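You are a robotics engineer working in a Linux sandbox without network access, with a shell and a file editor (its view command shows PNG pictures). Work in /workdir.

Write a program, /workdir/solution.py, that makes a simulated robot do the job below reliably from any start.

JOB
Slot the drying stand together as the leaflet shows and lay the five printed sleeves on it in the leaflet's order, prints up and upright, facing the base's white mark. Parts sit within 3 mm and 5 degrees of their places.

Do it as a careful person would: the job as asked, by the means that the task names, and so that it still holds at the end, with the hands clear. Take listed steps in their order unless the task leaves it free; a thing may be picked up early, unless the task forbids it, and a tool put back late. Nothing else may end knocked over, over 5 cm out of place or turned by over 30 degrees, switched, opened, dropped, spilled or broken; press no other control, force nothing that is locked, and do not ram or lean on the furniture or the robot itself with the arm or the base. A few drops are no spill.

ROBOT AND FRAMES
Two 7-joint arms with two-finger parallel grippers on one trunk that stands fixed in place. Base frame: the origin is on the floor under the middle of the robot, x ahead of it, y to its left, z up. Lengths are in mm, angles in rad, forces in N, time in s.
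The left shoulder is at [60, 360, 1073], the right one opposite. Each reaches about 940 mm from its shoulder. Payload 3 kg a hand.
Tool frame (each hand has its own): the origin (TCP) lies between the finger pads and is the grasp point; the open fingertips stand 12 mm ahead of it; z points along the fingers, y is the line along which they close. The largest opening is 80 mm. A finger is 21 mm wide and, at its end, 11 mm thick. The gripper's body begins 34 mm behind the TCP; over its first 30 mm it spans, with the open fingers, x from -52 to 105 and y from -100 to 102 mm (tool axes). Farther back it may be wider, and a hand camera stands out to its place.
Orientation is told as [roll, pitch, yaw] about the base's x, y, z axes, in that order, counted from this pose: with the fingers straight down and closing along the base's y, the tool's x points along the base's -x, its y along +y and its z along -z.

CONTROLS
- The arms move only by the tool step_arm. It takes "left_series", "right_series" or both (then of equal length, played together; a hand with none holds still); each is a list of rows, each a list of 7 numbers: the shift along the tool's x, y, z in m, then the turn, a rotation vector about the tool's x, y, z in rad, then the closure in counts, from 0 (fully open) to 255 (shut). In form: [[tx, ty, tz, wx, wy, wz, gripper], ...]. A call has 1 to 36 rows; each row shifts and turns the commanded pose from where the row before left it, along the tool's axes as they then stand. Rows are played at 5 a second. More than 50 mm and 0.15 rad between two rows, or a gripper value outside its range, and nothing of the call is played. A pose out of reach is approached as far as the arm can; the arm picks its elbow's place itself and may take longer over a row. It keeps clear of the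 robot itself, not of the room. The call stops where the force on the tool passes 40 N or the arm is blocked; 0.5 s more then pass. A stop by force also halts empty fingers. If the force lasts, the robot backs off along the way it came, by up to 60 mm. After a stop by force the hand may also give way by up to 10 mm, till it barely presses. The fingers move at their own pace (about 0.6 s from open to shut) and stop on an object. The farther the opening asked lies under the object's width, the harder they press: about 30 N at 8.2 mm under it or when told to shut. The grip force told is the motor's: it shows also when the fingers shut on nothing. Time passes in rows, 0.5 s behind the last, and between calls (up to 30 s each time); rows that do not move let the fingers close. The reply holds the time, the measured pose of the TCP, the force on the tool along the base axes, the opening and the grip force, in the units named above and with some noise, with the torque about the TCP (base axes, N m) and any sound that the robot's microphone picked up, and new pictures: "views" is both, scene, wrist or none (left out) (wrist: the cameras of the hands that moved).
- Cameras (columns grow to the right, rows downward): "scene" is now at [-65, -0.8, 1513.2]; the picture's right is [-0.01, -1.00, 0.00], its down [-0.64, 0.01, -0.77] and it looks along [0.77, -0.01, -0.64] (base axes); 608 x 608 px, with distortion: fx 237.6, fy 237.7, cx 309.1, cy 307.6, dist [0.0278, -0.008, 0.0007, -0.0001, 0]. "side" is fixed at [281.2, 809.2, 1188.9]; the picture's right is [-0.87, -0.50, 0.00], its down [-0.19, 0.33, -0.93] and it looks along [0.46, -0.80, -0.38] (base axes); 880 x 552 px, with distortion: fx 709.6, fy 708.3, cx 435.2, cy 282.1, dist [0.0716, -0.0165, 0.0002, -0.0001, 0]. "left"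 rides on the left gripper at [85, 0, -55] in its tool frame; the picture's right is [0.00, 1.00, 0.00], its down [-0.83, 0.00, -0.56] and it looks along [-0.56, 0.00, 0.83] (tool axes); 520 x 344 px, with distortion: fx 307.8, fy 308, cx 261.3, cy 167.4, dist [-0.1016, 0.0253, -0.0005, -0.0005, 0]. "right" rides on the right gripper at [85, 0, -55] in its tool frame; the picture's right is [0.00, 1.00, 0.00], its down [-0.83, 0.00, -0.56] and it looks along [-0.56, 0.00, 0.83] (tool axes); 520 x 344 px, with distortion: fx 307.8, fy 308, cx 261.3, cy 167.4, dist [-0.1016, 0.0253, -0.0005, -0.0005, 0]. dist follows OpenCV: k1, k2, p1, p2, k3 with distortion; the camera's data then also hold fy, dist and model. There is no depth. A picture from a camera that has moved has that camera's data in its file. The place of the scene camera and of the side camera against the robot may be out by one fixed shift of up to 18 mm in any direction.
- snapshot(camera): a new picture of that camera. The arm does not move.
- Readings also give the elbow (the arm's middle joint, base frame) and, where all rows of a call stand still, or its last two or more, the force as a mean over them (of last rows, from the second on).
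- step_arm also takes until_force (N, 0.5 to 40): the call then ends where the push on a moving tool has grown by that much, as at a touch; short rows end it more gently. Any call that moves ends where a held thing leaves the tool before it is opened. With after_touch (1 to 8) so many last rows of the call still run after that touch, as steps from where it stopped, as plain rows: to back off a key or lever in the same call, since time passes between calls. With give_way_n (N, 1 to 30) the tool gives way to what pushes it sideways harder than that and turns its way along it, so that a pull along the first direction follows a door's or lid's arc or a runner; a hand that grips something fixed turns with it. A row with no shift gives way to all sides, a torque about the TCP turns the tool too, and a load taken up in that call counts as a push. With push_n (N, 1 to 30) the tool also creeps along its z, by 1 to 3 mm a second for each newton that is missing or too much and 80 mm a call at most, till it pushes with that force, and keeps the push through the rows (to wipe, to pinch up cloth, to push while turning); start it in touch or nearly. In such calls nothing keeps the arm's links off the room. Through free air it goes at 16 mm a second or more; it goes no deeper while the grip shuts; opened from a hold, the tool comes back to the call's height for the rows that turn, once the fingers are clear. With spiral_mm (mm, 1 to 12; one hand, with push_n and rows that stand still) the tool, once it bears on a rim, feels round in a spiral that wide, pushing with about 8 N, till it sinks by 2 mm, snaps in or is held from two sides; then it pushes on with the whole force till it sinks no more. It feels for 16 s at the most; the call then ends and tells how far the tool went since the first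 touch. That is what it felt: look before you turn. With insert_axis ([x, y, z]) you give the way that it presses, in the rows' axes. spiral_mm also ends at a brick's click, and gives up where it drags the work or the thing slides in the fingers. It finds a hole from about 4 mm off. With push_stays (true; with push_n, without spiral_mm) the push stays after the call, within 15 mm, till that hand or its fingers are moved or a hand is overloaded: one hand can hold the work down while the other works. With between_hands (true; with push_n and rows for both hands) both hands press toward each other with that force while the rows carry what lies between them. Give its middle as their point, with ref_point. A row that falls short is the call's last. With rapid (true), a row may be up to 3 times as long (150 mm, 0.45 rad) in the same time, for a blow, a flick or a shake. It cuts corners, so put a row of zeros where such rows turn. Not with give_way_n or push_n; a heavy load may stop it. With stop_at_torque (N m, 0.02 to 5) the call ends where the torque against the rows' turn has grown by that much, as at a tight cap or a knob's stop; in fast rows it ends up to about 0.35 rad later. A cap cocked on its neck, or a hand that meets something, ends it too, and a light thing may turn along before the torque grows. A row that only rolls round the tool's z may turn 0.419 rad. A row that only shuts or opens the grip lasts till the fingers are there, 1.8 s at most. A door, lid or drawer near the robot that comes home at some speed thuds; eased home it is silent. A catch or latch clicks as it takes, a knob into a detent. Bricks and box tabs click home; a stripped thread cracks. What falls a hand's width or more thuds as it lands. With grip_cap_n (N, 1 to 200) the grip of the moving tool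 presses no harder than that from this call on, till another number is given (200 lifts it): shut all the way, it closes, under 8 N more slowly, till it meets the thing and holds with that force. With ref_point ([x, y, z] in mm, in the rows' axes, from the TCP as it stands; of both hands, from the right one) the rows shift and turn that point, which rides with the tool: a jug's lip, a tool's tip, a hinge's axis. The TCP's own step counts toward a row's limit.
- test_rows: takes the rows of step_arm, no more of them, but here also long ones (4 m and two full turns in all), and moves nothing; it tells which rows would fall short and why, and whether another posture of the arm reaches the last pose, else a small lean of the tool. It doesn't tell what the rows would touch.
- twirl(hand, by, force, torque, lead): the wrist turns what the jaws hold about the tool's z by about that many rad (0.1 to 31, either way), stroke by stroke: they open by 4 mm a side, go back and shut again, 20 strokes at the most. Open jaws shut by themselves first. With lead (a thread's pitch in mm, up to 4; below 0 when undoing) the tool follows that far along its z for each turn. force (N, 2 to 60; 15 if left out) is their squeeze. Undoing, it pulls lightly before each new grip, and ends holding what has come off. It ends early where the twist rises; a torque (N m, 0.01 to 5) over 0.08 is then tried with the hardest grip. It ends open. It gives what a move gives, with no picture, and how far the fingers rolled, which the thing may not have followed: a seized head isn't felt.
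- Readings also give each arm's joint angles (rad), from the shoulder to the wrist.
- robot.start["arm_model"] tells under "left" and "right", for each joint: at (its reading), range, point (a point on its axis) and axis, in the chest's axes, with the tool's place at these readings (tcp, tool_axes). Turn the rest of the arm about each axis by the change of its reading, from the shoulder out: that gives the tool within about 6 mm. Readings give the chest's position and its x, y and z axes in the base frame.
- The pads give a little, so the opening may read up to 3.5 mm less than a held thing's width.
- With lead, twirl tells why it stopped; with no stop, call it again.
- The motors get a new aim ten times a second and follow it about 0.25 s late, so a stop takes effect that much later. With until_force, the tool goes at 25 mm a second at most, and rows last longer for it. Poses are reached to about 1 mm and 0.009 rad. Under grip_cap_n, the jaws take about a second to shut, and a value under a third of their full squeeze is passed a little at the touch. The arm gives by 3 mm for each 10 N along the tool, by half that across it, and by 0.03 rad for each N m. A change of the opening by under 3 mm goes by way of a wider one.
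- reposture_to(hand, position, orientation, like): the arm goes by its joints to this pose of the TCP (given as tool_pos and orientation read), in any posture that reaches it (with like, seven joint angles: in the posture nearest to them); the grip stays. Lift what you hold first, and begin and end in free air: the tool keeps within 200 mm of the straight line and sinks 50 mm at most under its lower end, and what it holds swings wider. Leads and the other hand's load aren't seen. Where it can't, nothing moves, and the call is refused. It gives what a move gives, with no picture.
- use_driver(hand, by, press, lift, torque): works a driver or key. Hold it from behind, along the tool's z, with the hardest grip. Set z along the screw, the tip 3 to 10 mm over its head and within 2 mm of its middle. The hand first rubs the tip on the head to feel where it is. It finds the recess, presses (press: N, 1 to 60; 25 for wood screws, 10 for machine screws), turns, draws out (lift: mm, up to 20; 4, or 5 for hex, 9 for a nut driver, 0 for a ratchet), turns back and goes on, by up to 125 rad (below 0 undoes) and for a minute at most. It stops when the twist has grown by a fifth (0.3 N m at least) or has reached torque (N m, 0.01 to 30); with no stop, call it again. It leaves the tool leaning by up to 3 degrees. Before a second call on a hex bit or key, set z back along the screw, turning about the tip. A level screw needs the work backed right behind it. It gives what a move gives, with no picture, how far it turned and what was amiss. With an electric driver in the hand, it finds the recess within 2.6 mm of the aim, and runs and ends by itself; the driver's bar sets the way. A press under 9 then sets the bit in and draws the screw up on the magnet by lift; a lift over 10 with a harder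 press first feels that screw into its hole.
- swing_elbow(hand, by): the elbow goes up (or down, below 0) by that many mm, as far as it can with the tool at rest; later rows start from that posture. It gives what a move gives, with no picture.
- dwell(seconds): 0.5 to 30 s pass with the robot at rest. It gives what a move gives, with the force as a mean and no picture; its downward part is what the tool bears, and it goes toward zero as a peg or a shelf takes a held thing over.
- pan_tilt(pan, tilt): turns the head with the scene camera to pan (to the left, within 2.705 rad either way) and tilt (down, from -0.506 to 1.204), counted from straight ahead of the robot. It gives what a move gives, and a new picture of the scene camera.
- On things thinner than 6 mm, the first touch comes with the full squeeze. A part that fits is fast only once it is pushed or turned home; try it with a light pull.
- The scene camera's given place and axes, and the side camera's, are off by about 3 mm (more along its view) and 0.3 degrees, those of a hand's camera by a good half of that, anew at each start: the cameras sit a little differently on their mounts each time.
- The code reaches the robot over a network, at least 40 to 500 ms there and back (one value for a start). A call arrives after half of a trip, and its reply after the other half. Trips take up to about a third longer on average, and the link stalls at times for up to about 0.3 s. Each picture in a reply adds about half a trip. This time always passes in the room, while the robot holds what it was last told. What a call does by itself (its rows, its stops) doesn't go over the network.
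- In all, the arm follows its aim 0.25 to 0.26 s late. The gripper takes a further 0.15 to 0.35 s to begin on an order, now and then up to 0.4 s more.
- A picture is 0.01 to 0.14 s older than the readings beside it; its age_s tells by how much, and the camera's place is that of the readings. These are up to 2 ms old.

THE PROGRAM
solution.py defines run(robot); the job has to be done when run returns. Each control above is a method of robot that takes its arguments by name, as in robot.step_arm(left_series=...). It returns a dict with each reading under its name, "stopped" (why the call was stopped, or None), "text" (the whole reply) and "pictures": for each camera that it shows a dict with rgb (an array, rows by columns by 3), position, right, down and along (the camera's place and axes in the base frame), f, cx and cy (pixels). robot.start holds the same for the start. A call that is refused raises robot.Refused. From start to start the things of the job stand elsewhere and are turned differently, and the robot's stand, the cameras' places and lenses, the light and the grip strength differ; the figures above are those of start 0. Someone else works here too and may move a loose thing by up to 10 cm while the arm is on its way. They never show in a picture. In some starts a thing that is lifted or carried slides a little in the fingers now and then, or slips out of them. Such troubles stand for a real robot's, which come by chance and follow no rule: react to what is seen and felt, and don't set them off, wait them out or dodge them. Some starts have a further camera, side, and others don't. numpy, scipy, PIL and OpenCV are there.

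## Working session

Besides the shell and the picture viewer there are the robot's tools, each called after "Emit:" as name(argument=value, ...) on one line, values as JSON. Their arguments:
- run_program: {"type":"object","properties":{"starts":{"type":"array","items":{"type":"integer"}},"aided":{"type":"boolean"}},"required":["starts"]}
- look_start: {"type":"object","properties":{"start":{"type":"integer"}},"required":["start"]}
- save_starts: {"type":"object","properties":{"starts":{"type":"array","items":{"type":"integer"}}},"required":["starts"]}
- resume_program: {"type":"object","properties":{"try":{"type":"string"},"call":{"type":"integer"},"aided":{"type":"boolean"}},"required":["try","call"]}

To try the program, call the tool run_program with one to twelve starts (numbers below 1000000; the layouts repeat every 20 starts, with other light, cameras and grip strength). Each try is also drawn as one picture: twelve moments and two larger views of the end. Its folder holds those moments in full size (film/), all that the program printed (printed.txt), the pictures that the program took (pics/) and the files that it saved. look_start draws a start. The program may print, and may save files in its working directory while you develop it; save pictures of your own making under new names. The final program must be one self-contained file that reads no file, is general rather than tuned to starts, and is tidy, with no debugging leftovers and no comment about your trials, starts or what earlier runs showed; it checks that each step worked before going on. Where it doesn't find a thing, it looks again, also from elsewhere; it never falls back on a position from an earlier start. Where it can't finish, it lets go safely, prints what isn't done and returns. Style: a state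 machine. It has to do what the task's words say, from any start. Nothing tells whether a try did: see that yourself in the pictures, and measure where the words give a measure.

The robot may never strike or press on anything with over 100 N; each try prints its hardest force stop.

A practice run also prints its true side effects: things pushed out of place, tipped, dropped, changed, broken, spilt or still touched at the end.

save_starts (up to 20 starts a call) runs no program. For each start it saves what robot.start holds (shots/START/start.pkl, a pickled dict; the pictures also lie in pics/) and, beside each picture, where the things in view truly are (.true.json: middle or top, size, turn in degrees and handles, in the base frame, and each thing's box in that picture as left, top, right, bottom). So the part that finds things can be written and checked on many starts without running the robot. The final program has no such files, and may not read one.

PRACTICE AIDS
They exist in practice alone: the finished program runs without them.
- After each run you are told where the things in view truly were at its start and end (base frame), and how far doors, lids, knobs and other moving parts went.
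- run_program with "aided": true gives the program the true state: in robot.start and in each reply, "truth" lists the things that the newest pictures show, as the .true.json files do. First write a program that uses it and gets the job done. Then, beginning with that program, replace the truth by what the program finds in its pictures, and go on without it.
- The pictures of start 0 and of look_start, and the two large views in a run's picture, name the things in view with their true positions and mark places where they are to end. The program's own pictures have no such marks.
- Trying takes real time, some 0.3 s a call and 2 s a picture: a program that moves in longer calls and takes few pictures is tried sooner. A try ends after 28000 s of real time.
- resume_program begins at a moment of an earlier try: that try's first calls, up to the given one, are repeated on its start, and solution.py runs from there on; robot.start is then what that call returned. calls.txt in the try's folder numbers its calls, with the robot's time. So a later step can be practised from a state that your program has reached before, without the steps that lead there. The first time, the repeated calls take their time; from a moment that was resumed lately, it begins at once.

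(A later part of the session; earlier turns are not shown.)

Emit:
run_program(starts=[151,152,153,154,155,156,157,158,159,160], aided=false)

```text
start 151: the program ran to its end; ended at 835 s after 504 calls; force stops 0; side effects: none; picture: runs/027_start151/film.png
truly, at the start (base frame, mm): stand base middle [565.0, 96.0, 753.0], turned -86.0 degrees; cross bearer middle [562.0, 374.0, 772.0], turned 0.0 degrees; cross bearer middle [562.0, 338.0, 772.0], turned 0.0 degrees; cross bearer middle [562.0, 302.0, 772.0], turned 0.0 degrees; toothed rail middle [562.0, 446.0, 776.0], turned 0.0 degrees; side guard middle [562.0, 518.0, 776.0], turned 0.0 degrees; toothed rail middle [562.0, 410.0, 776.0], turned 0.0 degrees; side guard middle [562.0, 482.0, 776.0], turned 0.0 degrees; orange printed sleeve middle [658.0, -210.0, 759.0], turned -90.0 degrees; green printed sleeve middle [454.0, -210.0, 759.0], turned -90.0 degrees; purple printed sleeve middle [726.0, -210.0, 759.0], turned -90.0 degrees; red printed sleeve middle [590.0, -210.0, 759.0], turned -90.0 degrees; blue printed sleeve middle [522.0, -210.0, 759.0], turned -90.0 degrees; sleeve board middle [590.0, -210.0, 749.0], turned -90.0 degrees; slat board middle [562.0, 410.0, 749.0], turned -90.0 degrees; leaflet middle [892.0, 74.0, 873.0], turned -95.0 degrees
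truly, at the end (base frame, mm): stand base middle [565.0, 96.0, 753.0], turned -86.0 degrees; cross bearer middle [562.0, 374.0, 772.0], turned 0.0 degrees; cross bearer middle [562.0, 338.0, 772.0], turned 0.0 degrees; cross bearer middle [562.0, 302.0, 772.0], turned 0.0 degrees; toothed rail middle [562.0, 446.0, 776.0], turned 0.0 degrees; side guard middle [562.0, 518.0, 776.0], turned 0.0 degrees; toothed rail middle [562.0, 410.0, 776.0], turned 0.0 degrees; side guard middle [562.0, 482.0, 776.0], turned 0.0 degrees; orange printed sleeve middle [658.0, -210.0, 759.0], turned -90.0 degrees; green printed sleeve middle [454.0, -210.0, 759.0], turned -90.0 degrees; purple printed sleeve middle [726.0, -210.0, 759.0], turned -90.0 degrees; red printed sleeve middle [590.0, -210.0, 759.0], turned -90.0 degrees; blue printed sleeve middle [522.0, -210.0, 759.0], turned -90.0 degrees; slat board middle [562.0, 410.0, 749.0], turned -90.0 degrees
calibrate: the hands' views of the base do not agree
calibrate: the hands' views of the base do not agree
calibrate: the hands' views of the base do not agree
calibrate: the hands' views of the base do not agree
calibrate: the hands' views of the base do not agree
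calibrate: the hands' views of the base do not agree
calibrate: the hands' views of the base do not agree
calibrate: the hands' views of the base do not agree
calibrate: the hands' views of the base do not agree
calibrate: the hands' views of the base do not agree
calibrate: the hands' views of the base do not agree
calibrate: the hands' views of the base do not agree
too many setbacks in a row
not done: everything

start 152: the program ran to its end; ended at 750 s after 424 calls; force stops 0; side effects: none; picture: runs/027_start152/film.png
truly, at the start (base frame, mm): stand base middle [591.0, 154.0, 753.0], turned -90.0 degrees; cross bearer middle [577.0, 420.0, 772.0], turned -2.0 degrees; cross bearer middle [576.0, 384.0, 772.0], turned -2.0 degrees; cross bearer middle [575.0, 348.0, 772.0], turned -2.0 degrees; toothed rail middle [579.0, 492.0, 776.0], turned -2.0 degrees; side guard middle [581.0, 564.0, 776.0], turned -2.0 degrees; toothed rail middle [578.0, 456.0, 776.0], turned -2.0 degrees; side guard middle [580.0, 528.0, 776.0], turned -2.0 degrees; orange printed sleeve middle [629.0, -162.0, 759.0], turned -85.0 degrees; green printed sleeve middle [426.0, -181.0, 759.0], turned -85.0 degrees; purple printed sleeve middle [697.0, -156.0, 759.0], turned -85.0 degrees; red printed sleeve middle [562.0, -168.0, 759.0], turned -85.0 degrees; blue printed sleeve middle [494.0, -175.0, 759.0], turned -85.0 degrees; slat board middle [578.0, 456.0, 749.0], turned -92.0 degrees; sleeve board middle [562.0, -168.0, 749.0], turned -85.0 degrees
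truly, at the end (base frame, mm): stand base middle [590.0, 153.0, 753.0], turned -90.0 degrees; cross bearer middle [490.0, 154.0, 779.0], turned -90.0 degrees; cross bearer middle [590.0, 153.0, 779.0], turned -90.0 degrees; cross bearer middle [690.0, 152.0, 779.0], turned -90.0 degrees; toothed rail middle [589.0, 83.0, 803.0], turned 0.0 degrees; side guard middle [590.0, 20.0, 803.0], turned 0.0 degrees; toothed rail middle [590.0, 223.0, 803.0], turned 0.0 degrees; side guard middle [590.0, 286.0, 803.0], turned 0.0 degrees; orange printed sleeve middle [493.0, 152.0, 821.0], turned -90.0 degrees; green printed sleeve middle [543.0, 152.0, 821.0], turned -90.0 degrees; purple printed sleeve middle [593.0, 152.0, 821.0], turned -90.0 degrees; red printed sleeve middle [643.0, 152.0, 821.0], turned -90.0 degrees; blue printed sleeve middle [693.0, 153.0, 821.0], turned -90.0 degrees; slat board middle [578.0, 456.0, 749.0], turned -92.0 degrees
all done

start 153: the program ran to its end; ended at 844 s after 429 calls; force stops 0; side effects: none; picture: runs/027_start153/film.png
truly, at the start (base frame, mm): stand base middle [556.0, -6.0, 753.0], turned -86.0 degrees; cross bearer middle [576.0, 271.0, 772.0], turned -2.0 degrees; cross bearer middle [575.0, 235.0, 772.0], turned -2.0 degrees; cross bearer middle [573.0, 199.0, 772.0], turned -2.0 degrees; toothed rail middle [579.0, 343.0, 776.0], turned -2.0 degrees; side guard middle [581.0, 414.0, 776.0], turned -2.0 degrees; toothed rail middle [577.0, 307.0, 776.0], turned -2.0 degrees; side guard middle [580.0, 379.0, 776.0], turned -2.0 degrees; orange printed sleeve middle [617.0, -323.0, 759.0], turned -87.0 degrees; green printed sleeve middle [413.0, -332.0, 759.0], turned -87.0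 degrees; purple printed sleeve middle [685.0, -319.0, 759.0], turned -87.0 degrees; red printed sleeve middle [549.0, -326.0, 759.0], turned -87.0 degrees; blue printed sleeve middle [481.0, -329.0, 759.0], turned -87.0 degrees; slat board middle [577.0, 307.0, 749.0], turned -92.0 degrees; sleeve board middle [549.0, -326.0, 749.0], turned -87.0 degrees; leaflet middle [862.0, 23.0, 873.0], turned -91.0 degrees
truly, at the end (base frame, mm): stand base middle [555.0, -6.0, 753.0], turned -86.0 degrees; cross bearer middle [456.0, -13.0, 779.0], turned -86.0 degrees; cross bearer middle [555.0, -7.0, 779.0], turned -86.0 degrees; cross bearer middle [655.0, 0.0, 779.0], turned -86.0 degrees; toothed rail middle [560.0, -77.0, 803.0], turned 4.0 degrees; side guard middle [565.0, -140.0, 803.0], turned 4.0 degrees; toothed rail middle [551.0, 63.0, 803.0], turned 4.0 degrees; side guard middle [546.0, 126.0, 803.0], turned 4.0 degrees; orange printed sleeve middle [459.0, -14.0, 821.0], turned -86.0 degrees; green printed sleeve middle [509.0, -12.0, 821.0], turned -86.0 degrees; purple printed sleeve middle [559.0, -7.0, 821.0], turned -86.0 degrees; red printed sleeve middle [609.0, -4.0, 821.0], turned -86.0 degrees; blue printed sleeve middle [659.0, 0.0, 821.0], turned -86.0 degrees; sleeve board middle [549.0, -326.0, 749.0], turned -87.0 degrees; slat board middle [577.0, 307.0, 749.0], turned -92.0 degrees
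all done

start 154: the program ran to its end; ended at 850 s after 494 calls; force stops 0; side effects: none; picture: runs/027_start154/film.png
truly, at the start (base frame, mm): stand base middle [517.0, -2.0, 753.0], turned -93.0 degrees; cross bearer middle [512.0, 274.0, 772.0], turned 0.0 degrees; cross bearer middle [512.0, 238.0, 772.0], turned 0.0 degrees; cross bearer middle [512.0, 202.0, 772.0], turned 0.0 degrees; toothed rail middle [512.0, 346.0, 776.0], turned 0.0 degrees; side guard middle [512.0, 418.0, 776.0], turned 0.0 degrees; toothed rail middle [512.0, 310.0, 776.0], turned 0.0 degrees; side guard middle [512.0, 382.0, 776.0], turned 0.0 degrees; orange printed sleeve middle [567.0, -340.0, 759.0], turned -93.0 degrees; green printed sleeve middle [363.0, -330.0, 759.0], turned -93.0 degrees; purple printed sleeve middle [635.0, -343.0, 759.0], turned -93.0 degrees; red printed sleeve middle [499.0, -337.0, 759.0], turned -93.0 degrees; blue printed sleeve middle [431.0, -333.0, 759.0], turned -93.0 degrees; sleeve board middle [499.0, -337.0, 749.0], turned -93.0 degrees; leaflet middle [841.0, -9.0, 873.0], turned -88.0 degrees; slat board middle [512.0, 310.0, 749.0], turned -90.0 degrees
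truly, at the end (base frame, mm): stand base middle [517.0, -2.0, 753.0], turned -93.0 degrees; cross bearer middle [417.0, 4.0, 779.0], turned -93.0 degrees; cross bearer middle [516.0, -2.0, 779.0], turned -93.0 degrees; cross bearer middle [616.0, -8.0, 779.0], turned -93.0 degrees; toothed rail middle [512.0, -72.0, 803.0], turned -3.0 degrees; side guard middle [509.0, -135.0, 803.0], turned -3.0 degrees; toothed rail middle [521.0, 68.0, 803.0], turned -3.0 degrees; side guard middle [524.0, 131.0, 803.0], turned -3.0 degrees; orange printed sleeve middle [420.0, 3.0, 821.0], turned -93.0 degrees; green printed sleeve middle [470.0, 0.0, 821.0], turned -93.0 degrees; purple printed sleeve middle [520.0, -3.0, 821.0], turned -93.0 degrees; red printed sleeve middle [570.0, -6.0, 821.0], turned -93.0 degrees; blue printed sleeve middle [619.0, -8.0, 821.0], turned -93.0 degrees; sleeve board middle [499.0, -337.0, 749.0], turned -93.0 degrees; slat board middle [512.0, 310.0, 749.0], turned -90.0 degrees
carry: the rail has left the fingers
all done

start 155: the program ran to its end; ended at 761 s after 474 calls; force stops 0; side effects: none; picture: runs/027_start155/film.png
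truly, at the start (base frame, mm): stand base middle [480.0, 60.0, 753.0], turned -88.0 degrees; cross bearer middle [462.0, 324.0, 772.0], turned 0.0 degrees; cross bearer middle [462.0, 288.0, 772.0], turned 0.0 degrees; cross bearer middle [462.0, 252.0, 772.0], turned 0.0 degrees; toothed rail middle [462.0, 396.0, 776.0], turned 0.0 degrees; side guard middle [462.0, 468.0, 776.0], turned 0.0 degrees; toothed rail middle [462.0, 360.0, 776.0], turned 0.0 degrees; side guard middle [462.0, 432.0, 776.0], turned 0.0 degrees; orange printed sleeve middle [542.0, -258.0, 759.0], turned -90.0 degrees; green printed sleeve middle [338.0, -260.0, 759.0], turned -90.0 degrees; purple printed sleeve middle [610.0, -258.0, 759.0], turned -90.0 degrees; red printed sleeve middle [474.0, -259.0, 759.0], turned -90.0 degrees; blue printed sleeve middle [406.0, -260.0, 759.0], turned -90.0 degrees; slat board middle [462.0, 360.0, 749.0], turned -90.0 degrees; sleeve board middle [474.0, -259.0, 749.0], turned -90.0 degrees; leaflet middle [793.0, 67.0, 873.0], turned -84.0 degrees
truly, at the end (base frame, mm): stand base middle [480.0, 60.0, 753.0], turned -88.0 degrees; cross bearer middle [380.0, 57.0, 779.0], turned -88.0 degrees; cross bearer middle [480.0, 61.0, 779.0], turned -88.0 degrees; cross bearer middle [580.0, 64.0, 779.0], turned -88.0 degrees; toothed rail middle [483.0, -9.0, 803.0], turned 2.0 degrees; side guard middle [485.0, -72.0, 803.0], turned 2.0 degrees; toothed rail middle [478.0, 131.0, 803.0], turned 2.0 degrees; side guard middle [475.0, 194.0, 803.0], turned 2.0 degrees; orange printed sleeve middle [384.0, 56.0, 821.0], turned -88.0 degrees; green printed sleeve middle [433.0, 58.0, 821.0], turned -88.0 degrees; purple printed sleeve middle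 [483.0, 60.0, 821.0], turned -88.0 degrees; red printed sleeve middle [533.0, 61.0, 821.0], turned -88.0 degrees; blue printed sleeve middle [583.0, 64.0, 821.0], turned -88.0 degrees; slat board middle [462.0, 360.0, 749.0], turned -90.0 degrees; sleeve board middle [474.0, -259.0, 749.0], turned -90.0 degrees
carry: the blue has left the fingers
carry: the green has left the fingers
all done

start 156: the program ran to its end; ended at 810 s after 448 calls; force stops 0; side effects: none; picture: runs/027_start156/film.png
truly, at the start (base frame, mm): stand base middle [469.0, 64.0, 753.0], turned -89.0 degrees; cross bearer middle [462.0, 324.0, 772.0], turned 0.0 degrees; cross bearer middle [462.0, 288.0, 772.0], turned 0.0 degrees; cross bearer middle [462.0, 252.0, 772.0], turned 0.0 degrees; toothed rail middle [462.0, 396.0, 776.0], turned 0.0 degrees; side guard middle [462.0, 468.0, 776.0], turned 0.0 degrees; toothed rail middle [462.0, 360.0, 776.0], turned 0.0 degrees; side guard middle [462.0, 432.0, 776.0], turned 0.0 degrees; orange printed sleeve middle [523.0, -256.0, 759.0], turned -96.0 degrees; green printed sleeve middle [320.0, -236.0, 759.0], turned -96.0 degrees; purple printed sleeve middle [590.0, -263.0, 759.0], turned -96.0 degrees; red printed sleeve middle [455.0, -250.0, 759.0], turned -96.0 degrees; blue printed sleeve middle [387.0, -243.0, 759.0], turned -96.0 degrees; sleeve board middle [455.0, -250.0, 749.0], turned -96.0 degrees; slat board middle [462.0, 360.0, 749.0], turned -90.0 degrees; leaflet middle [781.0, 51.0, 873.0], turned -86.0 degrees
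truly, at the end (base frame, mm): stand base middle [469.0, 64.0, 753.0], turned -89.0 degrees; cross bearer middle [369.0, 61.0, 779.0], turned -89.0 degrees; cross bearer middle [469.0, 63.0, 779.0], turned -89.0 degrees; cross bearer middle [569.0, 65.0, 779.0], turned -89.0 degrees; toothed rail middle [470.0, -7.0, 803.0], turned 1.0 degrees; side guard middle [472.0, -70.0, 803.0], turned 1.0 degrees; toothed rail middle [468.0, 133.0, 803.0], turned 1.0 degrees; side guard middle [466.0, 196.0, 803.0], turned 1.0 degrees; orange printed sleeve middle [372.0, 61.0, 821.0], turned -89.0 degrees; green printed sleeve middle [422.0, 61.0, 821.0], turned -89.0 degrees; purple printed sleeve middle [472.0, 62.0, 821.0], turned -89.0 degrees; red printed sleeve middle [522.0, 62.0, 821.0], turned -89.0 degrees; blue printed sleeve middle [572.0, 65.0, 821.0], turned -89.0 degrees; slat board middle [462.0, 360.0, 749.0], turned -90.0 degrees; sleeve board middle [455.0, -250.0, 749.0], turned -96.0 degrees
all done

start 157: the program ran to its end; ended at 653 s after 432 calls; force stops 0; side effects: none; picture: runs/027_start157/film.png
truly, at the start (base frame, mm): stand base middle [528.0, 101.0, 753.0], turned -91.0 degrees; cross bearer middle [511.0, 373.0, 772.0], turned -2.0 degrees; cross bearer middle [510.0, 337.0, 772.0], turned -2.0 degrees; cross bearer middle [509.0, 301.0, 772.0], turned -2.0 degrees; toothed rail middle [514.0, 445.0, 776.0], turned -2.0 degrees; side guard middle [516.0, 517.0, 776.0], turned -2.0 degrees; toothed rail middle [512.0, 409.0, 776.0], turned -2.0 degrees; side guard middle [515.0, 481.0, 776.0], turned -2.0 degrees; orange printed sleeve middle [575.0, -241.0, 759.0], turned -94.0 degrees; green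 printed sleeve middle [371.0, -228.0, 759.0], turned -94.0 degrees; purple printed sleeve middle [643.0, -245.0, 759.0], turned -94.0 degrees; red printed sleeve middle [507.0, -237.0, 759.0], turned -94.0 degrees; blue printed sleeve middle [439.0, -232.0, 759.0], turned -94.0 degrees; slat board middle [512.0, 409.0, 749.0], turned -92.0 degrees; sleeve board middle [507.0, -237.0, 749.0], turned -94.0 degrees; leaflet middle [845.0, 126.0, 873.0], turned -86.0 degrees
truly, at the end (base frame, mm): stand base middle [528.0, 101.0, 753.0], turned -91.0 degrees; cross bearer middle [428.0, 103.0, 779.0], turned -90.0 degrees; cross bearer middle [528.0, 101.0, 779.0], turned -90.0 degrees; cross bearer middle [628.0, 100.0, 779.0], turned -90.0 degrees; toothed rail middle [527.0, 32.0, 803.0], turned -1.0 degrees; side guard middle [528.0, -31.0, 803.0], turned -1.0 degrees; toothed rail middle [528.0, 172.0, 803.0], turned -1.0 degrees; side guard middle [529.0, 234.0, 803.0], turned -1.0 degrees; orange printed sleeve middle [431.0, 101.0, 821.0], turned -90.0 degrees; green printed sleeve middle [481.0, 101.0, 821.0], turned -90.0 degrees; purple printed sleeve middle [531.0, 102.0, 821.0], turned -90.0 degrees; red printed sleeve middle [581.0, 102.0, 821.0], turned -90.0 degrees; blue printed sleeve middle [631.0, 101.0, 821.0], turned -90.0 degrees; slat board middle [512.0, 408.0, 749.0], turned -92.0 degrees; sleeve board middle [507.0, -237.0, 749.0], turned -94.0 degrees
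all done

start 158: the program ran to its end; ended at 725 s after 471 calls; force stops 0; side effects: none; picture: runs/027_start158/film.png
truly, at the start (base frame, mm): stand base middle [574.0, 60.0, 753.0], turned 88.0 degrees; cross bearer middle [612.0, 324.0, 772.0], turned 0.0 degrees; cross bearer middle [612.0, 288.0, 772.0], turned 0.0 degrees; cross bearer middle [612.0, 252.0, 772.0], turned 0.0 degrees; toothed rail middle [612.0, 396.0, 776.0], turned 0.0 degrees; side guard middle [612.0, 468.0, 776.0], turned 0.0 degrees; toothed rail middle [612.0, 360.0, 776.0], turned 0.0 degrees; side guard middle [612.0, 432.0, 776.0], turned 0.0 degrees; orange printed sleeve middle [691.0, -281.0, 759.0], turned -90.0 degrees; green printed sleeve middle [487.0, -282.0, 759.0], turned -90.0 degrees; purple printed sleeve middle [759.0, -280.0, 759.0], turned -90.0 degrees; red printed sleeve middle [623.0, -281.0, 759.0], turned -90.0 degrees; blue printed sleeve middle [555.0, -282.0, 759.0], turned -90.0 degrees; slat board middle [612.0, 360.0, 749.0], turned -90.0 degrees; sleeve board middle [623.0, -281.0, 749.0], turned -90.0 degrees
truly, at the end (base frame, mm): stand base middle [574.0, 60.0, 753.0], turned 88.0 degrees; cross bearer middle [474.0, 64.0, 779.0], turned -92.0 degrees; cross bearer middle [574.0, 60.0, 779.0], turned -92.0 degrees; cross bearer middle [674.0, 57.0, 779.0], turned -92.0 degrees; toothed rail middle [572.0, -9.0, 803.0], turned 178.0 degrees; side guard middle [570.0, -72.0, 803.0], turned -2.0 degrees; toothed rail middle [576.0, 130.0, 803.0], turned 178.0 degrees; side guard middle [578.0, 193.0, 803.0], turned -2.0 degrees; orange printed sleeve middle [671.0, 58.0, 821.0], turned 88.0 degrees; green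 printed sleeve middle [621.0, 59.0, 821.0], turned 88.0 degrees; purple printed sleeve middle [571.0, 61.0, 821.0], turned 88.0 degrees; red printed sleeve middle [521.0, 62.0, 821.0], turned 88.0 degrees; blue printed sleeve middle [471.0, 64.0, 821.0], turned 88.0 degrees; slat board middle [612.0, 360.0, 749.0], turned -90.0 degrees
all done

start 159: the program ran to its end; ended at 761 s after 462 calls; force stops 0; side effects: none; picture: runs/027_start159/film.png
truly, at the start (base frame, mm): stand base middle [496.0, 104.0, 753.0], turned -91.0 degrees; cross bearer middle [512.0, 374.0, 772.0], turned 0.0 degrees; cross bearer middle [512.0, 338.0, 772.0], turned 0.0 degrees; cross bearer middle [512.0, 302.0, 772.0], turned 0.0 degrees; toothed rail middle [512.0, 446.0, 776.0], turned 0.0 degrees; side guard middle [512.0, 518.0, 776.0], turned 0.0 degrees; toothed rail middle [512.0, 410.0, 776.0], turned 0.0 degrees; side guard middle [512.0, 482.0, 776.0], turned 0.0 degrees; orange printed sleeve middle [578.0, -230.0, 759.0], turned -99.0 degrees; green printed sleeve middle [377.0, -197.0, 759.0], turned -99.0 degrees; purple printed sleeve middle [645.0, -241.0, 759.0], turned -99.0 degrees; red printed sleeve middle [511.0, -219.0, 759.0], turned -99.0 degrees; blue printed sleeve middle [444.0, -208.0, 759.0], turned -99.0 degrees; sleeve board middle [511.0, -219.0, 749.0], turned -99.0 degrees; slat board middle [512.0, 410.0, 749.0], turned -90.0 degrees; leaflet middle [858.0, 99.0, 873.0], turned -84.0 degrees
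truly, at the end (base frame, mm): stand base middle [496.0, 104.0, 753.0], turned -91.0 degrees; cross bearer middle [396.0, 106.0, 779.0], turned -91.0 degrees; cross bearer middle [496.0, 104.0, 779.0], turned -91.0 degrees; cross bearer middle [596.0, 102.0, 779.0], turned -91.0 degrees; toothed rail middle [494.0, 34.0, 803.0], turned -1.0 degrees; side guard middle [493.0, -30.0, 803.0], turned -1.0 degrees; toothed rail middle [497.0, 174.0, 803.0], turned -1.0 degrees; side guard middle [498.0, 236.0, 803.0], turned -1.0 degrees; orange printed sleeve middle [399.0, 106.0, 821.0], turned -91.0 degrees; green printed sleeve middle [449.0, 103.0, 821.0], turned -91.0 degrees; purple printed sleeve middle [499.0, 103.0, 821.0], turned -91.0 degrees; red printed sleeve middle [549.0, 102.0, 821.0], turned -91.0 degrees; blue printed sleeve middle [599.0, 102.0, 821.0], turned -91.0 degrees; slat board middle [512.0, 410.0, 749.0], turned -90.0 degrees; sleeve board middle [511.0, -219.0, 749.0], turned -99.0 degrees
all done

start 160: the program ran to its end; ended at 953 s after 531 calls; force stops 0; side effects: none; picture: runs/027_start160/film.png
truly, at the start (base frame, mm): stand base middle [730.0, -9.0, 753.0], turned -4.0 degrees; cross bearer middle [762.0, 274.0, 772.0], turned 0.0 degrees; cross bearer middle [762.0, 238.0, 772.0], turned 0.0 degrees; cross bearer middle [762.0, 202.0, 772.0], turned 0.0 degrees; toothed rail middle [762.0, 346.0, 776.0], turned 0.0 degrees; side guard middle [762.0, 418.0, 776.0], turned 0.0 degrees; toothed rail middle [762.0, 310.0, 776.0], turned 0.0 degrees; side guard middle [762.0, 382.0, 776.0], turned 0.0 degrees; orange printed sleeve middle [842.0, -330.0, 759.0], turned -93.0 degrees; green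 printed sleeve middle [639.0, -318.0, 759.0], turned -93.0 degrees; purple printed sleeve middle [910.0, -333.0, 759.0], turned -93.0 degrees; red printed sleeve middle [775.0, -326.0, 759.0], turned -93.0 degrees; blue printed sleeve middle [707.0, -322.0, 759.0], turned -93.0 degrees; slat board middle [762.0, 310.0, 749.0], turned -90.0 degrees
truly, at the end (base frame, mm): stand base middle [712.0, -9.0, 753.0], turned -4.0 degrees; cross bearer middle [705.0, -108.0, 779.0], turned -4.0 degrees; cross bearer middle [711.0, -9.0, 779.0], turned -4.0 degrees; cross bearer middle [717.0, 91.0, 779.0], turned -4.0 degrees; toothed rail middle [781.0, -13.0, 803.0], turned 86.0 degrees; side guard middle [844.0, -17.0, 803.0], turned -94.0 degrees; toothed rail middle [641.0, -4.0, 803.0], turned 86.0 degrees; side guard middle [578.0, -1.0, 803.0], turned -94.0 degrees; orange printed sleeve middle [705.0, -105.0, 821.0], turned -4.0 degrees; green printed sleeve middle [708.0, -55.0, 821.0], turned -4.0 degrees; purple printed sleeve middle [712.0, -5.0, 821.0], turned -4.0 degrees; red printed sleeve middle [716.0, 44.0, 821.0], turned -4.0 degrees; blue printed sleeve middle [718.0, 94.0, 821.0], turned -4.0 degrees
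shove: the orange has to be moved
shove: the orange has to be moved
shove: the purple has to be moved
all done
```

```bash
cd /workdir && grep -n "calibrated\|best_fit\|test_rows" runs/027_start151/log.txt | cut -c1-330 | head -24; ls runs/027_start151 | head -30; ls runs/027_start151/pics | head -30; cat dev/dv.py; grep -h "calibrated" runs/02[3-7]_*/log.txt | sed 's/.*\] \[\(0\.[0-9]*,.*\)$/\1/' | awk '{print}' | sort | uniq | head -80
```

```text
4:     best_fit base 2 [('(584.3,-191.1,766.9|90.2,0.0)', 0.69), ('(581.1,94.8,767.1|-85.9,0.0)', 0.64)]
5:     best_fit leaflet 10 [('(874.3,73.7,864.8|-88.4,62.1)', 0.79), ('(910.5,72.0,875.6|-98.8,62.0)', 0.72), ('(887.4,60.6,877.1|-94.4,62.0)', 0.55)]
32:   calibrated 10 (608.7,-195.1,765.3|-88.0,0.0) [array([ 2.638, -1.27 ,  0.536, -0.006, -0.002, -0.013]), array([ 0.02 ,  4.703, -2.429,  0.01 , -0.003, -0.004])] [0.31, 0.22, 0.2, 0.25, 0.33, 0.24, 0.3, 0.32, 0.44, 0.24]
41:     best_fit base 2 [('(584.3,-191.2,766.9|90.2,0.0)', 0.69), ('(581.1,94.7,767.1|-85.9,0.0)', 0.64)]
42:     best_fit leaflet 10 [('(874.6,73.6,864.8|-88.3,62.1)', 0.79), ('(909.8,72.1,876.0|-98.9,62.1)', 0.7), ('(869.8,93.6,869.5|-89.8,62.0)', 0.43)]
73:   calibrated 10 (607.7,-193.2,764.3|-88.2,0.0) [array([ 2.256, -2.781, -1.121, -0.012, -0.002, -0.008]), array([-0.423,  4.353, -2.902,  0.013,  0.001, -0.002])] [0.3, 0.24, 0.16, 0.22, 0.36, 0.25, 0.36, 0.42, 0.48, 0.23]
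81:     best_fit base 2 [('(584.3,-191.2,766.9|90.2,0.0)', 0.69), ('(581.1,94.8,767.1|-86.0,0.0)', 0.64)]
82:     best_fit leaflet 10 [('(874.4,73.4,864.8|-88.1,62.1)', 0.78), ('(909.6,72.1,876.1|-98.9,62.1)', 0.71), ('(887.1,60.5,877.3|-94.4,62.0)', 0.57)]
109:   calibrated 10 (607.2,-193.9,763.4|-86.8,0.0) [array([ 1.297, -3.326, -2.245, -0.01 , -0.003, -0.012]), array([ 0.492,  1.505, -2.048,  0.008, -0.001, -0.008])] [0.34, 0.21, 0.18, 0.23, 0.31, 0.31, 0.38, 0.41, 0.45, 0.27]
117:     best_fit base 2 [('(584.3,-191.2,766.9|90.2,0.0)', 0.69), ('(581.1,94.8,767.1|-85.9,0.0)', 0.64)]
118:     best_fit leaflet 10 [('(874.3,73.6,864.8|-88.3,62.1)', 0.78), ('(909.9,72.1,876.0|-98.7,62.0)', 0.71), ('(899.8,40.8,879.5|-95.1,62.0)', 0.5)]
148:   calibrated 10 (606.2,-194.7,764.3|-86.4,0.0) [array([ 1.742, -3.816, -2.068, -0.014, -0.003, -0.015]), array([ 2.271,  1.843, -1.796,  0.008, -0.006, -0.011])] [0.35, 0.22, 0.19, 0.25, 0.35, 0.37, 0.34, 0.4, 0.45, 0.32]
157:     best_fit base 2 [('(584.3,-191.2,766.9|90.2,0.0)', 0.69), ('(581.1,94.8,767.1|-85.9,0.0)', 0.64)]
158:     best_fit leaflet 10 [('(874.6,73.5,864.8|-88.2,62.1)', 0.77), ('(909.8,72.1,876.0|-98.8,62.0)', 0.69), ('(869.5,93.7,869.5|-89.8,62.0)', 0.43)]
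185:   calibrated 10 (607.7,-194.3,765.1|-87.0,0.0) [array([ 1.314, -2.24 , -3.53 , -0.011, -0.004, -0.008]), array([ 0.992,  2.258, -2.815,  0.007, -0.003, -0.01 ])] [0.34, 0.23, 0.18, 0.26, 0.3, 0.33, 0.33, 0.4, 0.42, 0.24]
193:     best_fit base 2 [('(584.3,-191.2,766.9|90.2,0.0)', 0.7), ('(581.1,94.8,767.1|-85.9,0.0)', 0.64)]
194:     best_fit leaflet 10 [('(874.3,73.5,864.8|-88.2,62.1)', 0.8), ('(910.1,72.1,875.9|-98.8,62.0)', 0.69), ('(887.3,60.5,877.1|-94.4,62.0)', 0.56)]
224:   calibrated 10 (607.6,-193.1,763.4|-87.5,0.0) [array([-0.057, -1.929, -3.394, -0.006, -0.001,  0.001]), array([-0.612,  2.186, -2.499,  0.009,  0.002, -0.004])] [0.32, 0.2, 0.23, 0.26, 0.29, 0.26, 0.38, 0.41, 0.46, 0.24]
232:     best_fit base 2 [('(584.3,-191.2,766.9|90.2,0.0)', 0.69), ('(581.1,94.7,767.1|-86.0,0.0)', 0.64)]
233:     best_fit leaflet 10 [('(874.3,73.7,864.8|-88.5,62.1)', 0.79), ('(909.9,72.1,876.0|-98.8,62.0)', 0.7), ('(887.2,60.5,877.1|-94.4,62.0)', 0.57)]
260:   calibrated 10 (606.1,-194.4,764.4|-86.2,0.0) [array([ 1.614, -2.254, -4.51 , -0.008, -0.006, -0.007]), array([-0.091,  2.466, -2.824,  0.009,  0.001, -0.008])] [0.44, 0.27, 0.17, 0.29, 0.41, 0.38, 0.22, 0.47, 0.43, 0.34]
269:     best_fit base 2 [('(584.3,-191.2,766.9|90.2,0.0)', 0.69), ('(581.1,94.8,767.1|-85.9,0.0)', 0.64)]
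270:     best_fit leaflet 10 [('(874.6,73.4,864.8|-88.1,62.1)', 0.78), ('(909.8,72.1,876.0|-98.8,62.0)', 0.69), ('(899.2,41.0,879.8|-95.0,62.0)', 0.5)]
300:   calibrated 10 (607.7,-193.8,764.5|-86.8,0.0) [array([ 2.03 , -1.669, -4.904, -0.006, -0.007,  0.003]), array([-0.02 ,  2.091, -2.714,  0.008,  0.   , -0.013])] [0.43, 0.26, 0.2, 0.34, 0.31, 0.32, 0.35, 0.37, 0.41, 0.24]
calls.txt
d0003_survey.jpg
d0038_calibrate.pkl
d0044_survey.jpg
d0082_calibrate.pkl
d0087_survey.jpg
d0122_calibrate.pkl
d0127_survey.jpg
d0165_calibrate.pkl
d0171_survey.jpg
d0206_calibrate.pkl
d0211_survey.jpg
d0249_calibrate.pkl
d0254_survey.jpg
d0289_calibrate.pkl
d0295_survey.jpg
d0333_calibrate.pkl
d0338_survey.jpg
d0373_calibrate.pkl
d0378_survey.jpg
d0416_calibrate.pkl
d0422_survey.jpg
d0457_calibrate.pkl
d0462_survey.jpg
d0500_calibrate.pkl
film
film.png
log.txt
pics
printed.txt
000_left.json
000_left.png
000_right.json
000_right.png
000_scene.json
000_scene.png
000_side.json
000_side.png
003_scene.json
003_scene.png
008_left.json
008_left.png
012_left.json
012_left.png
015_left.json
015_left.png
021_left.json
021_left.png
027_right.json
027_right.png
031_right.json
031_right.png
034_right.json
034_right.png
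038_right.json
038_right.png
042_right.json
042_right.png
047_right.json
047_right.png
import sys, json, pickle, glob, os
from PIL import Image
src=''.join(open(f).read() for f in sorted(glob.glob('/workdir/src/[a-z]_*.py')))
exec(compile(src,'core','exec'))
np.set_printoptions(suppress=True,linewidth=200,precision=3)
def loadpic(path):
    path=path.replace('.png','').replace('.json','')
    d=json.load(open(path+'.json')); d['rgb']=np.array(Image.open(path+'.png').convert('RGB')); return d
def overlay(view,bodies,others=(),scale=2,rot=True):
    im=cv2.resize((255*(view.rgb/255)**0.8).astype(np.uint8),None,fx=scale,fy=scale,interpolation=cv2.INTER_CUBIC)
    for b in bodies:
        idx,tr=visible_edges(view,b,list(bodies)+list(others))
        if not len(idx): continue
        px,n=edge_pixels(view,b,idx); off,st=nearest_edges(view,px,n,2)
        for p,o,s,t in zip(px,off,st,tr):
            c=(0,255,0) if abs(o)<0.9 and s>view.faint else (255,0,0) if s>view.faint else (0,80,255)
            cv2.circle(im,tuple(np.round(((p+.5)*scale-.5)*8).astype(int)),9 if t>.5 else 4,c,-1,cv2.LINE_AA,3)
    return np.ascontiguousarray(im[::-1,::-1]) if rot and view.size[0]==520 else im
def sheet(ims,cols,out='/workdir/dev/m.png'):
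    h=max(i.shape[0] for i in ims);w=max(i.shape[1] for i in ims)
    M=np.zeros((h*((len(ims)+cols-1)//cols),w*cols,3),np.uint8)
    for k,i in enumerate(ims): M[(k//cols)*h:(k//cols)*h+i.shape[0],(k%cols)*w:(k%cols)*w+i.shape[1]]=i
    Image.fromarray(M).save(out)

R0=np.diag([-1.,1,-1]); _a=np.arctan2(0.5633,0.8263)
CAM=pose(np.array([[0,1,0],[-np.cos(_a),0,-np.sin(_a)],[-np.sin(_a),0,np.cos(_a)]]).T,[85,0,-55])
def toolpose(r,h): return pose(Rotation.from_euler('xyz',r[h+'_orientation']).as_matrix()@R0,r[h+'_tool_pos'])
def calib(s):
    D=pickle.load(open(f'/workdir/runs/007_start{s}/calib.pkl','rb')); T=D['truth']; V={}
    t=[t for t in T if t['name']=='stand base'][0]
    base=Body('base',BASE,shift(*t['centre'][:2],767)@turn('z',np.radians(t['yaw'])))
    M={h:Mount() for h in('left','right','scene')}; dd={'left':[],'right':[]}
    for e in D['log']:
        h=e['cam']
        if h=='scene': V['scene']=[View(e['pic'],M[h])]; continue
        tool=toolpose(e['read'],h); v=View(e['pic'],M[h],gripper(tool,e['read'][h+'_opening'])[:2]); V.setdefault(e['tag'],[]).append(v); n=tool@CAM
        dd[h].append(np.r_[v.told[:3,3]-n[:3,3],Rotation.from_matrix(v.told[:3,:3]@n[:3,:3].T).as_rotvec()])
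    for h in dd: M[h].bias=from_twist(np.mean(dd[h],0))
    fit(V['base'],{base:[10,10,10,0,0,0.1]},mounts=[M['left'],M['right']],reaches=(8,6,4,3,2,2))
    return V,base,T
def truths(s):
    T={}
    for f in glob.glob(f'/workdir/shots/{s}/pics/*.true.json'):
        d=json.load(open(f)); d=d if isinstance(d,list) else d.get('things',d)
        for t in d: T[(t['name'],tuple(t['centre']))]=t
    return list(T.values())
def ps(P): return f"({P[0,3]:.1f},{P[1,3]:.1f},{P[2,3]:.1f},{np.degrees(heading(P)):.1f})"

class FakeRobot:
    Refused=KeyError
    def __init__(s,r): s.start=r
    def test_rows(s,**k): return {'text':'every row is in reach'}
def restore(path):
    D=pickle.load(open(path,'rb')); b=Bench(FakeRobot(D['readings'])); b.park=lambda h:None
    SH=dict(SLATS,finger=FINGER,palm=PALM,wrist=WRIST,box=HAND_BOX,camera=HAND_CAMERA)
    B=lambda L:[Body(n,SH.get(n,SLEEVE),p) for n,p in L]
    b.base.pose=D['base']; b.leaflet=Body('leaflet',LEAFLET,D['leaflet']); b.fixed=B(D['fixed']); b.loose=B(D['loose'])
    part=None
    if D['part']: part=next((p for p in b.loose if np.allclose(p.pose,D['part'][1])),B([D['part']])[0])
    for h,(bias,seat,hold,span,width,load) in zip(b.hands,D['hands']):
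        h.mount.bias,h.mount.seat,h.hold,h.span,h.width=bias,seat,hold,span,width; h.load=part if load else None
    views=[View(dict(p,rgb=cv2.imdecode(png,1)),b.hands[m].mount,B(bl)) for p,png,m,bl in D['pics']]
    debug.true=D['truth']; debug.save=lambda tag,im:Image.fromarray(im).save('/workdir/dev/m.png')
    return b,views,part,D
   calibrated 12 (502.8,104.9,767.3|-89.8,0.0) [array([-1.303,  1.796,  1.413, -0.002,  0.002,  0.002]), array([-1.473,  0.314, -2.396, -0.002, -0.   , -0.   ])] [1.0, 0.99, 0.94, 0.99, 0.96, 0.99, 0.99, 0.97, 0.99, 1.0, 0.92, 0.94]
   calibrated 12 (589.4,-62.9,767.2|-90.9,0.0) [array([-1.243,  1.19 ,  0.284,  0.001, -0.001,  0.   ]), array([ 0.554,  2.247, -1.636, -0.001,  0.002, -0.003])] [1.0, 0.98, 0.96, 0.94, 0.98, 0.96, 0.98, 0.94, 1.0, 0.99, 0.9, 0.94]
   calibrated 12 (687.4,-1.3,767.2|-92.3,0.0) [array([ 0.652,  1.159, -0.248, -0.004,  0.003, -0.003]), array([ 1.18 ,  1.413, -2.227, -0.001, -0.   , -0.004])] [1.0, 1.0, 1.0, 1.0, 0.95, 0.97, 0.96, 0.99, 0.98, 1.0, 0.95, 0.95]
   calibrated 7 (730.4,-9.9,767.1|-3.7,0.0) [array([-0.381,  0.483,  1.213, -0.003,  0.002, -0.001]), array([-1.236, -0.154, -0.268, -0.001,  0.003,  0.   ])] [1.0, 0.99, 0.9, 1.0, 1.0, 0.96, 1.0]
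   calibrated 8 (730.4,-9.5,766.8|-3.8,0.0) [array([-0.086,  0.083, -0.685, -0.   ,  0.001,  0.002]), array([-1.922, -0.181,  0.883,  0.002, -0.   ,  0.003])] [1.0, 1.0, 0.89, 1.0, 1.0, 1.0, 0.97, 1.0]
   calibrated 8 (730.5,-9.5,767.3|-3.7,0.0) [array([ 0.819,  0.415,  0.887, -0.002,  0.003,  0.001]), array([-0.077,  0.222,  1.748,  0.   ,  0.004, -0.002])] [1.0, 1.0, 0.92, 1.0, 0.99, 1.0, 0.97, 1.0]
0.3, 0.24, 0.16, 0.22, 0.36, 0.25, 0.36, 0.42, 0.48, 0.23]
0.31, 0.22, 0.2, 0.25, 0.33, 0.24, 0.3, 0.32, 0.44, 0.24]
0.32, 0.2, 0.23, 0.26, 0.29, 0.26, 0.38, 0.41, 0.46, 0.24]
0.34, 0.21, 0.18, 0.23, 0.31, 0.31, 0.38, 0.41, 0.45, 0.27]
0.34, 0.23, 0.18, 0.26, 0.3, 0.33, 0.33, 0.4, 0.42, 0.24]
0.35, 0.22, 0.19, 0.25, 0.35, 0.37, 0.34, 0.4, 0.45, 0.32]
0.43, 0.16, 0.29, 0.3, 0.34, 0.38, 0.36, 0.4, 0.4, 0.25]
0.43, 0.26, 0.2, 0.34, 0.31, 0.32, 0.35, 0.37, 0.41, 0.24]
0.44, 0.23, 0.21, 0.33, 0.32, 0.32, 0.36, 0.37, 0.42, 0.26]
0.44, 0.24, 0.2, 0.36, 0.33, 0.3, 0.39, 0.37, 0.43, 0.25]
0.44, 0.26, 0.29, 0.37, 0.32, 0.33, 0.38, 0.41, 0.39, 0.29]
0.44, 0.27, 0.17, 0.29, 0.41, 0.38, 0.22, 0.47, 0.43, 0.34]
0.93, 0.88, 1.0, 1.0, 0.95, 0.91, 0.96, 0.93, 0.99, 0.99, 0.97, 0.97]
0.95, 0.81, 0.91, 1.0, 0.96, 0.81, 0.98, 0.93, 0.95, 1.0, 0.84, 0.95]
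0.95, 0.91, 1.0, 0.99, 0.94, 0.95, 0.98, 0.93, 1.0, 0.99, 0.98, 0.97]
0.95, 0.96, 0.95, 0.97, 0.95, 0.95, 0.96, 0.98, 0.84, 1.0, 0.92, 0.9]
0.95, 0.96, 1.0, 0.99, 0.95, 0.95, 0.97, 1.0, 1.0, 1.0, 1.0, 0.95]
0.96, 0.92, 1.0, 1.0, 0.99, 0.92, 0.93, 0.88, 0.97, 0.97, 0.97, 0.93]
0.96, 0.96, 0.91, 0.98, 0.91, 0.95, 0.96, 0.97, 0.99, 0.97, 0.94, 0.95]
0.96, 0.96, 0.92, 1.0, 0.92, 0.95, 0.99, 0.97, 0.96, 0.99, 0.96, 0.96]
0.96, 0.96, 0.94, 1.0, 0.84, 0.95, 0.96, 0.97, 0.99, 0.96, 0.95]
0.96, 0.96, 0.96, 1.0, 0.93, 0.96, 0.94, 0.84, 1.0, 1.0, 0.91, 1.0]
0.96, 0.96, 0.97, 1.0, 0.97, 0.95, 0.93, 0.99, 0.94, 0.98, 0.88, 0.86]
0.96, 0.96, 0.97, 1.0, 0.99, 0.99, 0.96, 0.96, 1.0, 0.99, 0.9, 0.98]
0.96, 0.98, 0.97, 0.98, 0.98, 0.94, 0.96, 0.97, 0.9, 1.0, 0.9, 0.94]
0.96, 0.98, 0.98, 1.0, 0.84, 0.92, 0.97, 0.96, 1.0, 0.92, 0.94]
0.96, 0.98, 0.99, 1.0, 0.95, 0.95, 0.9, 1.0, 0.96, 0.99, 0.82, 0.91]
0.96, 1.0, 1.0, 1.0, 0.96, 0.95, 0.96, 0.99, 0.98, 1.0, 0.97, 0.95]
0.97, 0.89, 0.7, 0.7, 0.8, 0.94, 0.98, 0.99, 1.0, 0.99, 0.97, 0.95]
0.97, 0.91, 0.98, 0.98, 1.0, 0.93, 0.97, 0.98, 0.89, 1.0, 0.91, 0.94]
0.97, 0.93, 1.0, 1.0, 1.0, 0.86, 0.96, 0.92, 1.0, 1.0, 0.89, 1.0]
0.97, 0.94, 0.98, 1.0, 0.85, 0.97, 0.97, 0.98, 1.0, 0.91, 0.94]
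0.97, 0.95, 1.0, 1.0, 0.89, 0.97, 0.99, 0.97, 1.0, 0.99, 0.99, 0.95]
0.97, 0.96, 0.91, 1.0, 0.97, 0.96, 0.95, 0.99, 0.99, 1.0, 0.99, 0.95]
0.97, 0.97, 0.99, 1.0, 0.86, 1.0, 0.96, 0.97, 0.98, 0.92, 0.94]
0.97, 0.98, 1.0, 1.0, 0.95, 0.95, 0.94, 0.96, 0.95, 1.0, 0.97, 0.95]
0.97, 0.98, 1.0, 1.0, 0.96, 0.95, 0.97, 0.98, 0.94, 1.0, 0.94, 0.96]
0.97, 0.99, 0.98, 1.0, 0.93, 0.96, 1.0, 1.0, 1.0, 0.96]
0.97, 1.0, 0.98, 1.0, 0.87, 0.99, 0.97, 1.0, 0.95, 0.96]
0.97, 1.0, 1.0, 1.0, 1.0, 0.95, 0.99, 0.98, 0.99, 1.0, 0.87, 1.0]
0.98, 0.9, 0.96, 0.99, 0.95, 0.95, 0.96, 0.98, 1.0, 0.96, 0.94, 0.95]
0.98, 0.99, 1.0, 1.0, 0.85, 0.99, 0.96, 0.95, 0.94, 0.91, 0.95]
0.98, 0.99, 1.0, 1.0, 0.85, 1.0, 0.96, 0.97, 0.91, 0.97]
0.98, 0.99, 1.0, 1.0, 0.91, 0.98, 0.97, 0.99, 0.97, 1.0, 0.89, 0.94]
0.98, 1.0, 1.0, 1.0, 0.88, 1.0, 0.98, 0.97, 1.0, 0.92, 0.95]
0.98, 1.0, 1.0, 1.0, 0.91, 0.96, 0.96, 0.97, 1.0, 0.99, 0.98, 0.98]
0.99, 0.94, 1.0, 1.0, 1.0, 0.97, 0.95, 0.87, 0.95, 0.98, 0.9, 0.93]
0.99, 0.98, 0.93, 1.0, 1.0, 0.96, 0.95, 0.91, 0.93, 1.0, 0.93, 0.92]
0.99, 0.99, 0.9, 1.0, 0.99, 1.0, 0.97, 1.0]
0.99, 0.99, 0.92, 1.0, 0.99, 0.9, 1.0]
0.99, 1.0, 0.91, 1.0, 1.0, 1.0, 0.97, 0.99]
0.99, 1.0, 1.0, 0.95, 1.0, 0.97, 0.97, 0.93, 0.94, 0.99, 0.87, 0.95]
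```

View /workdir/runs/027_start151/d0003_survey.jpg

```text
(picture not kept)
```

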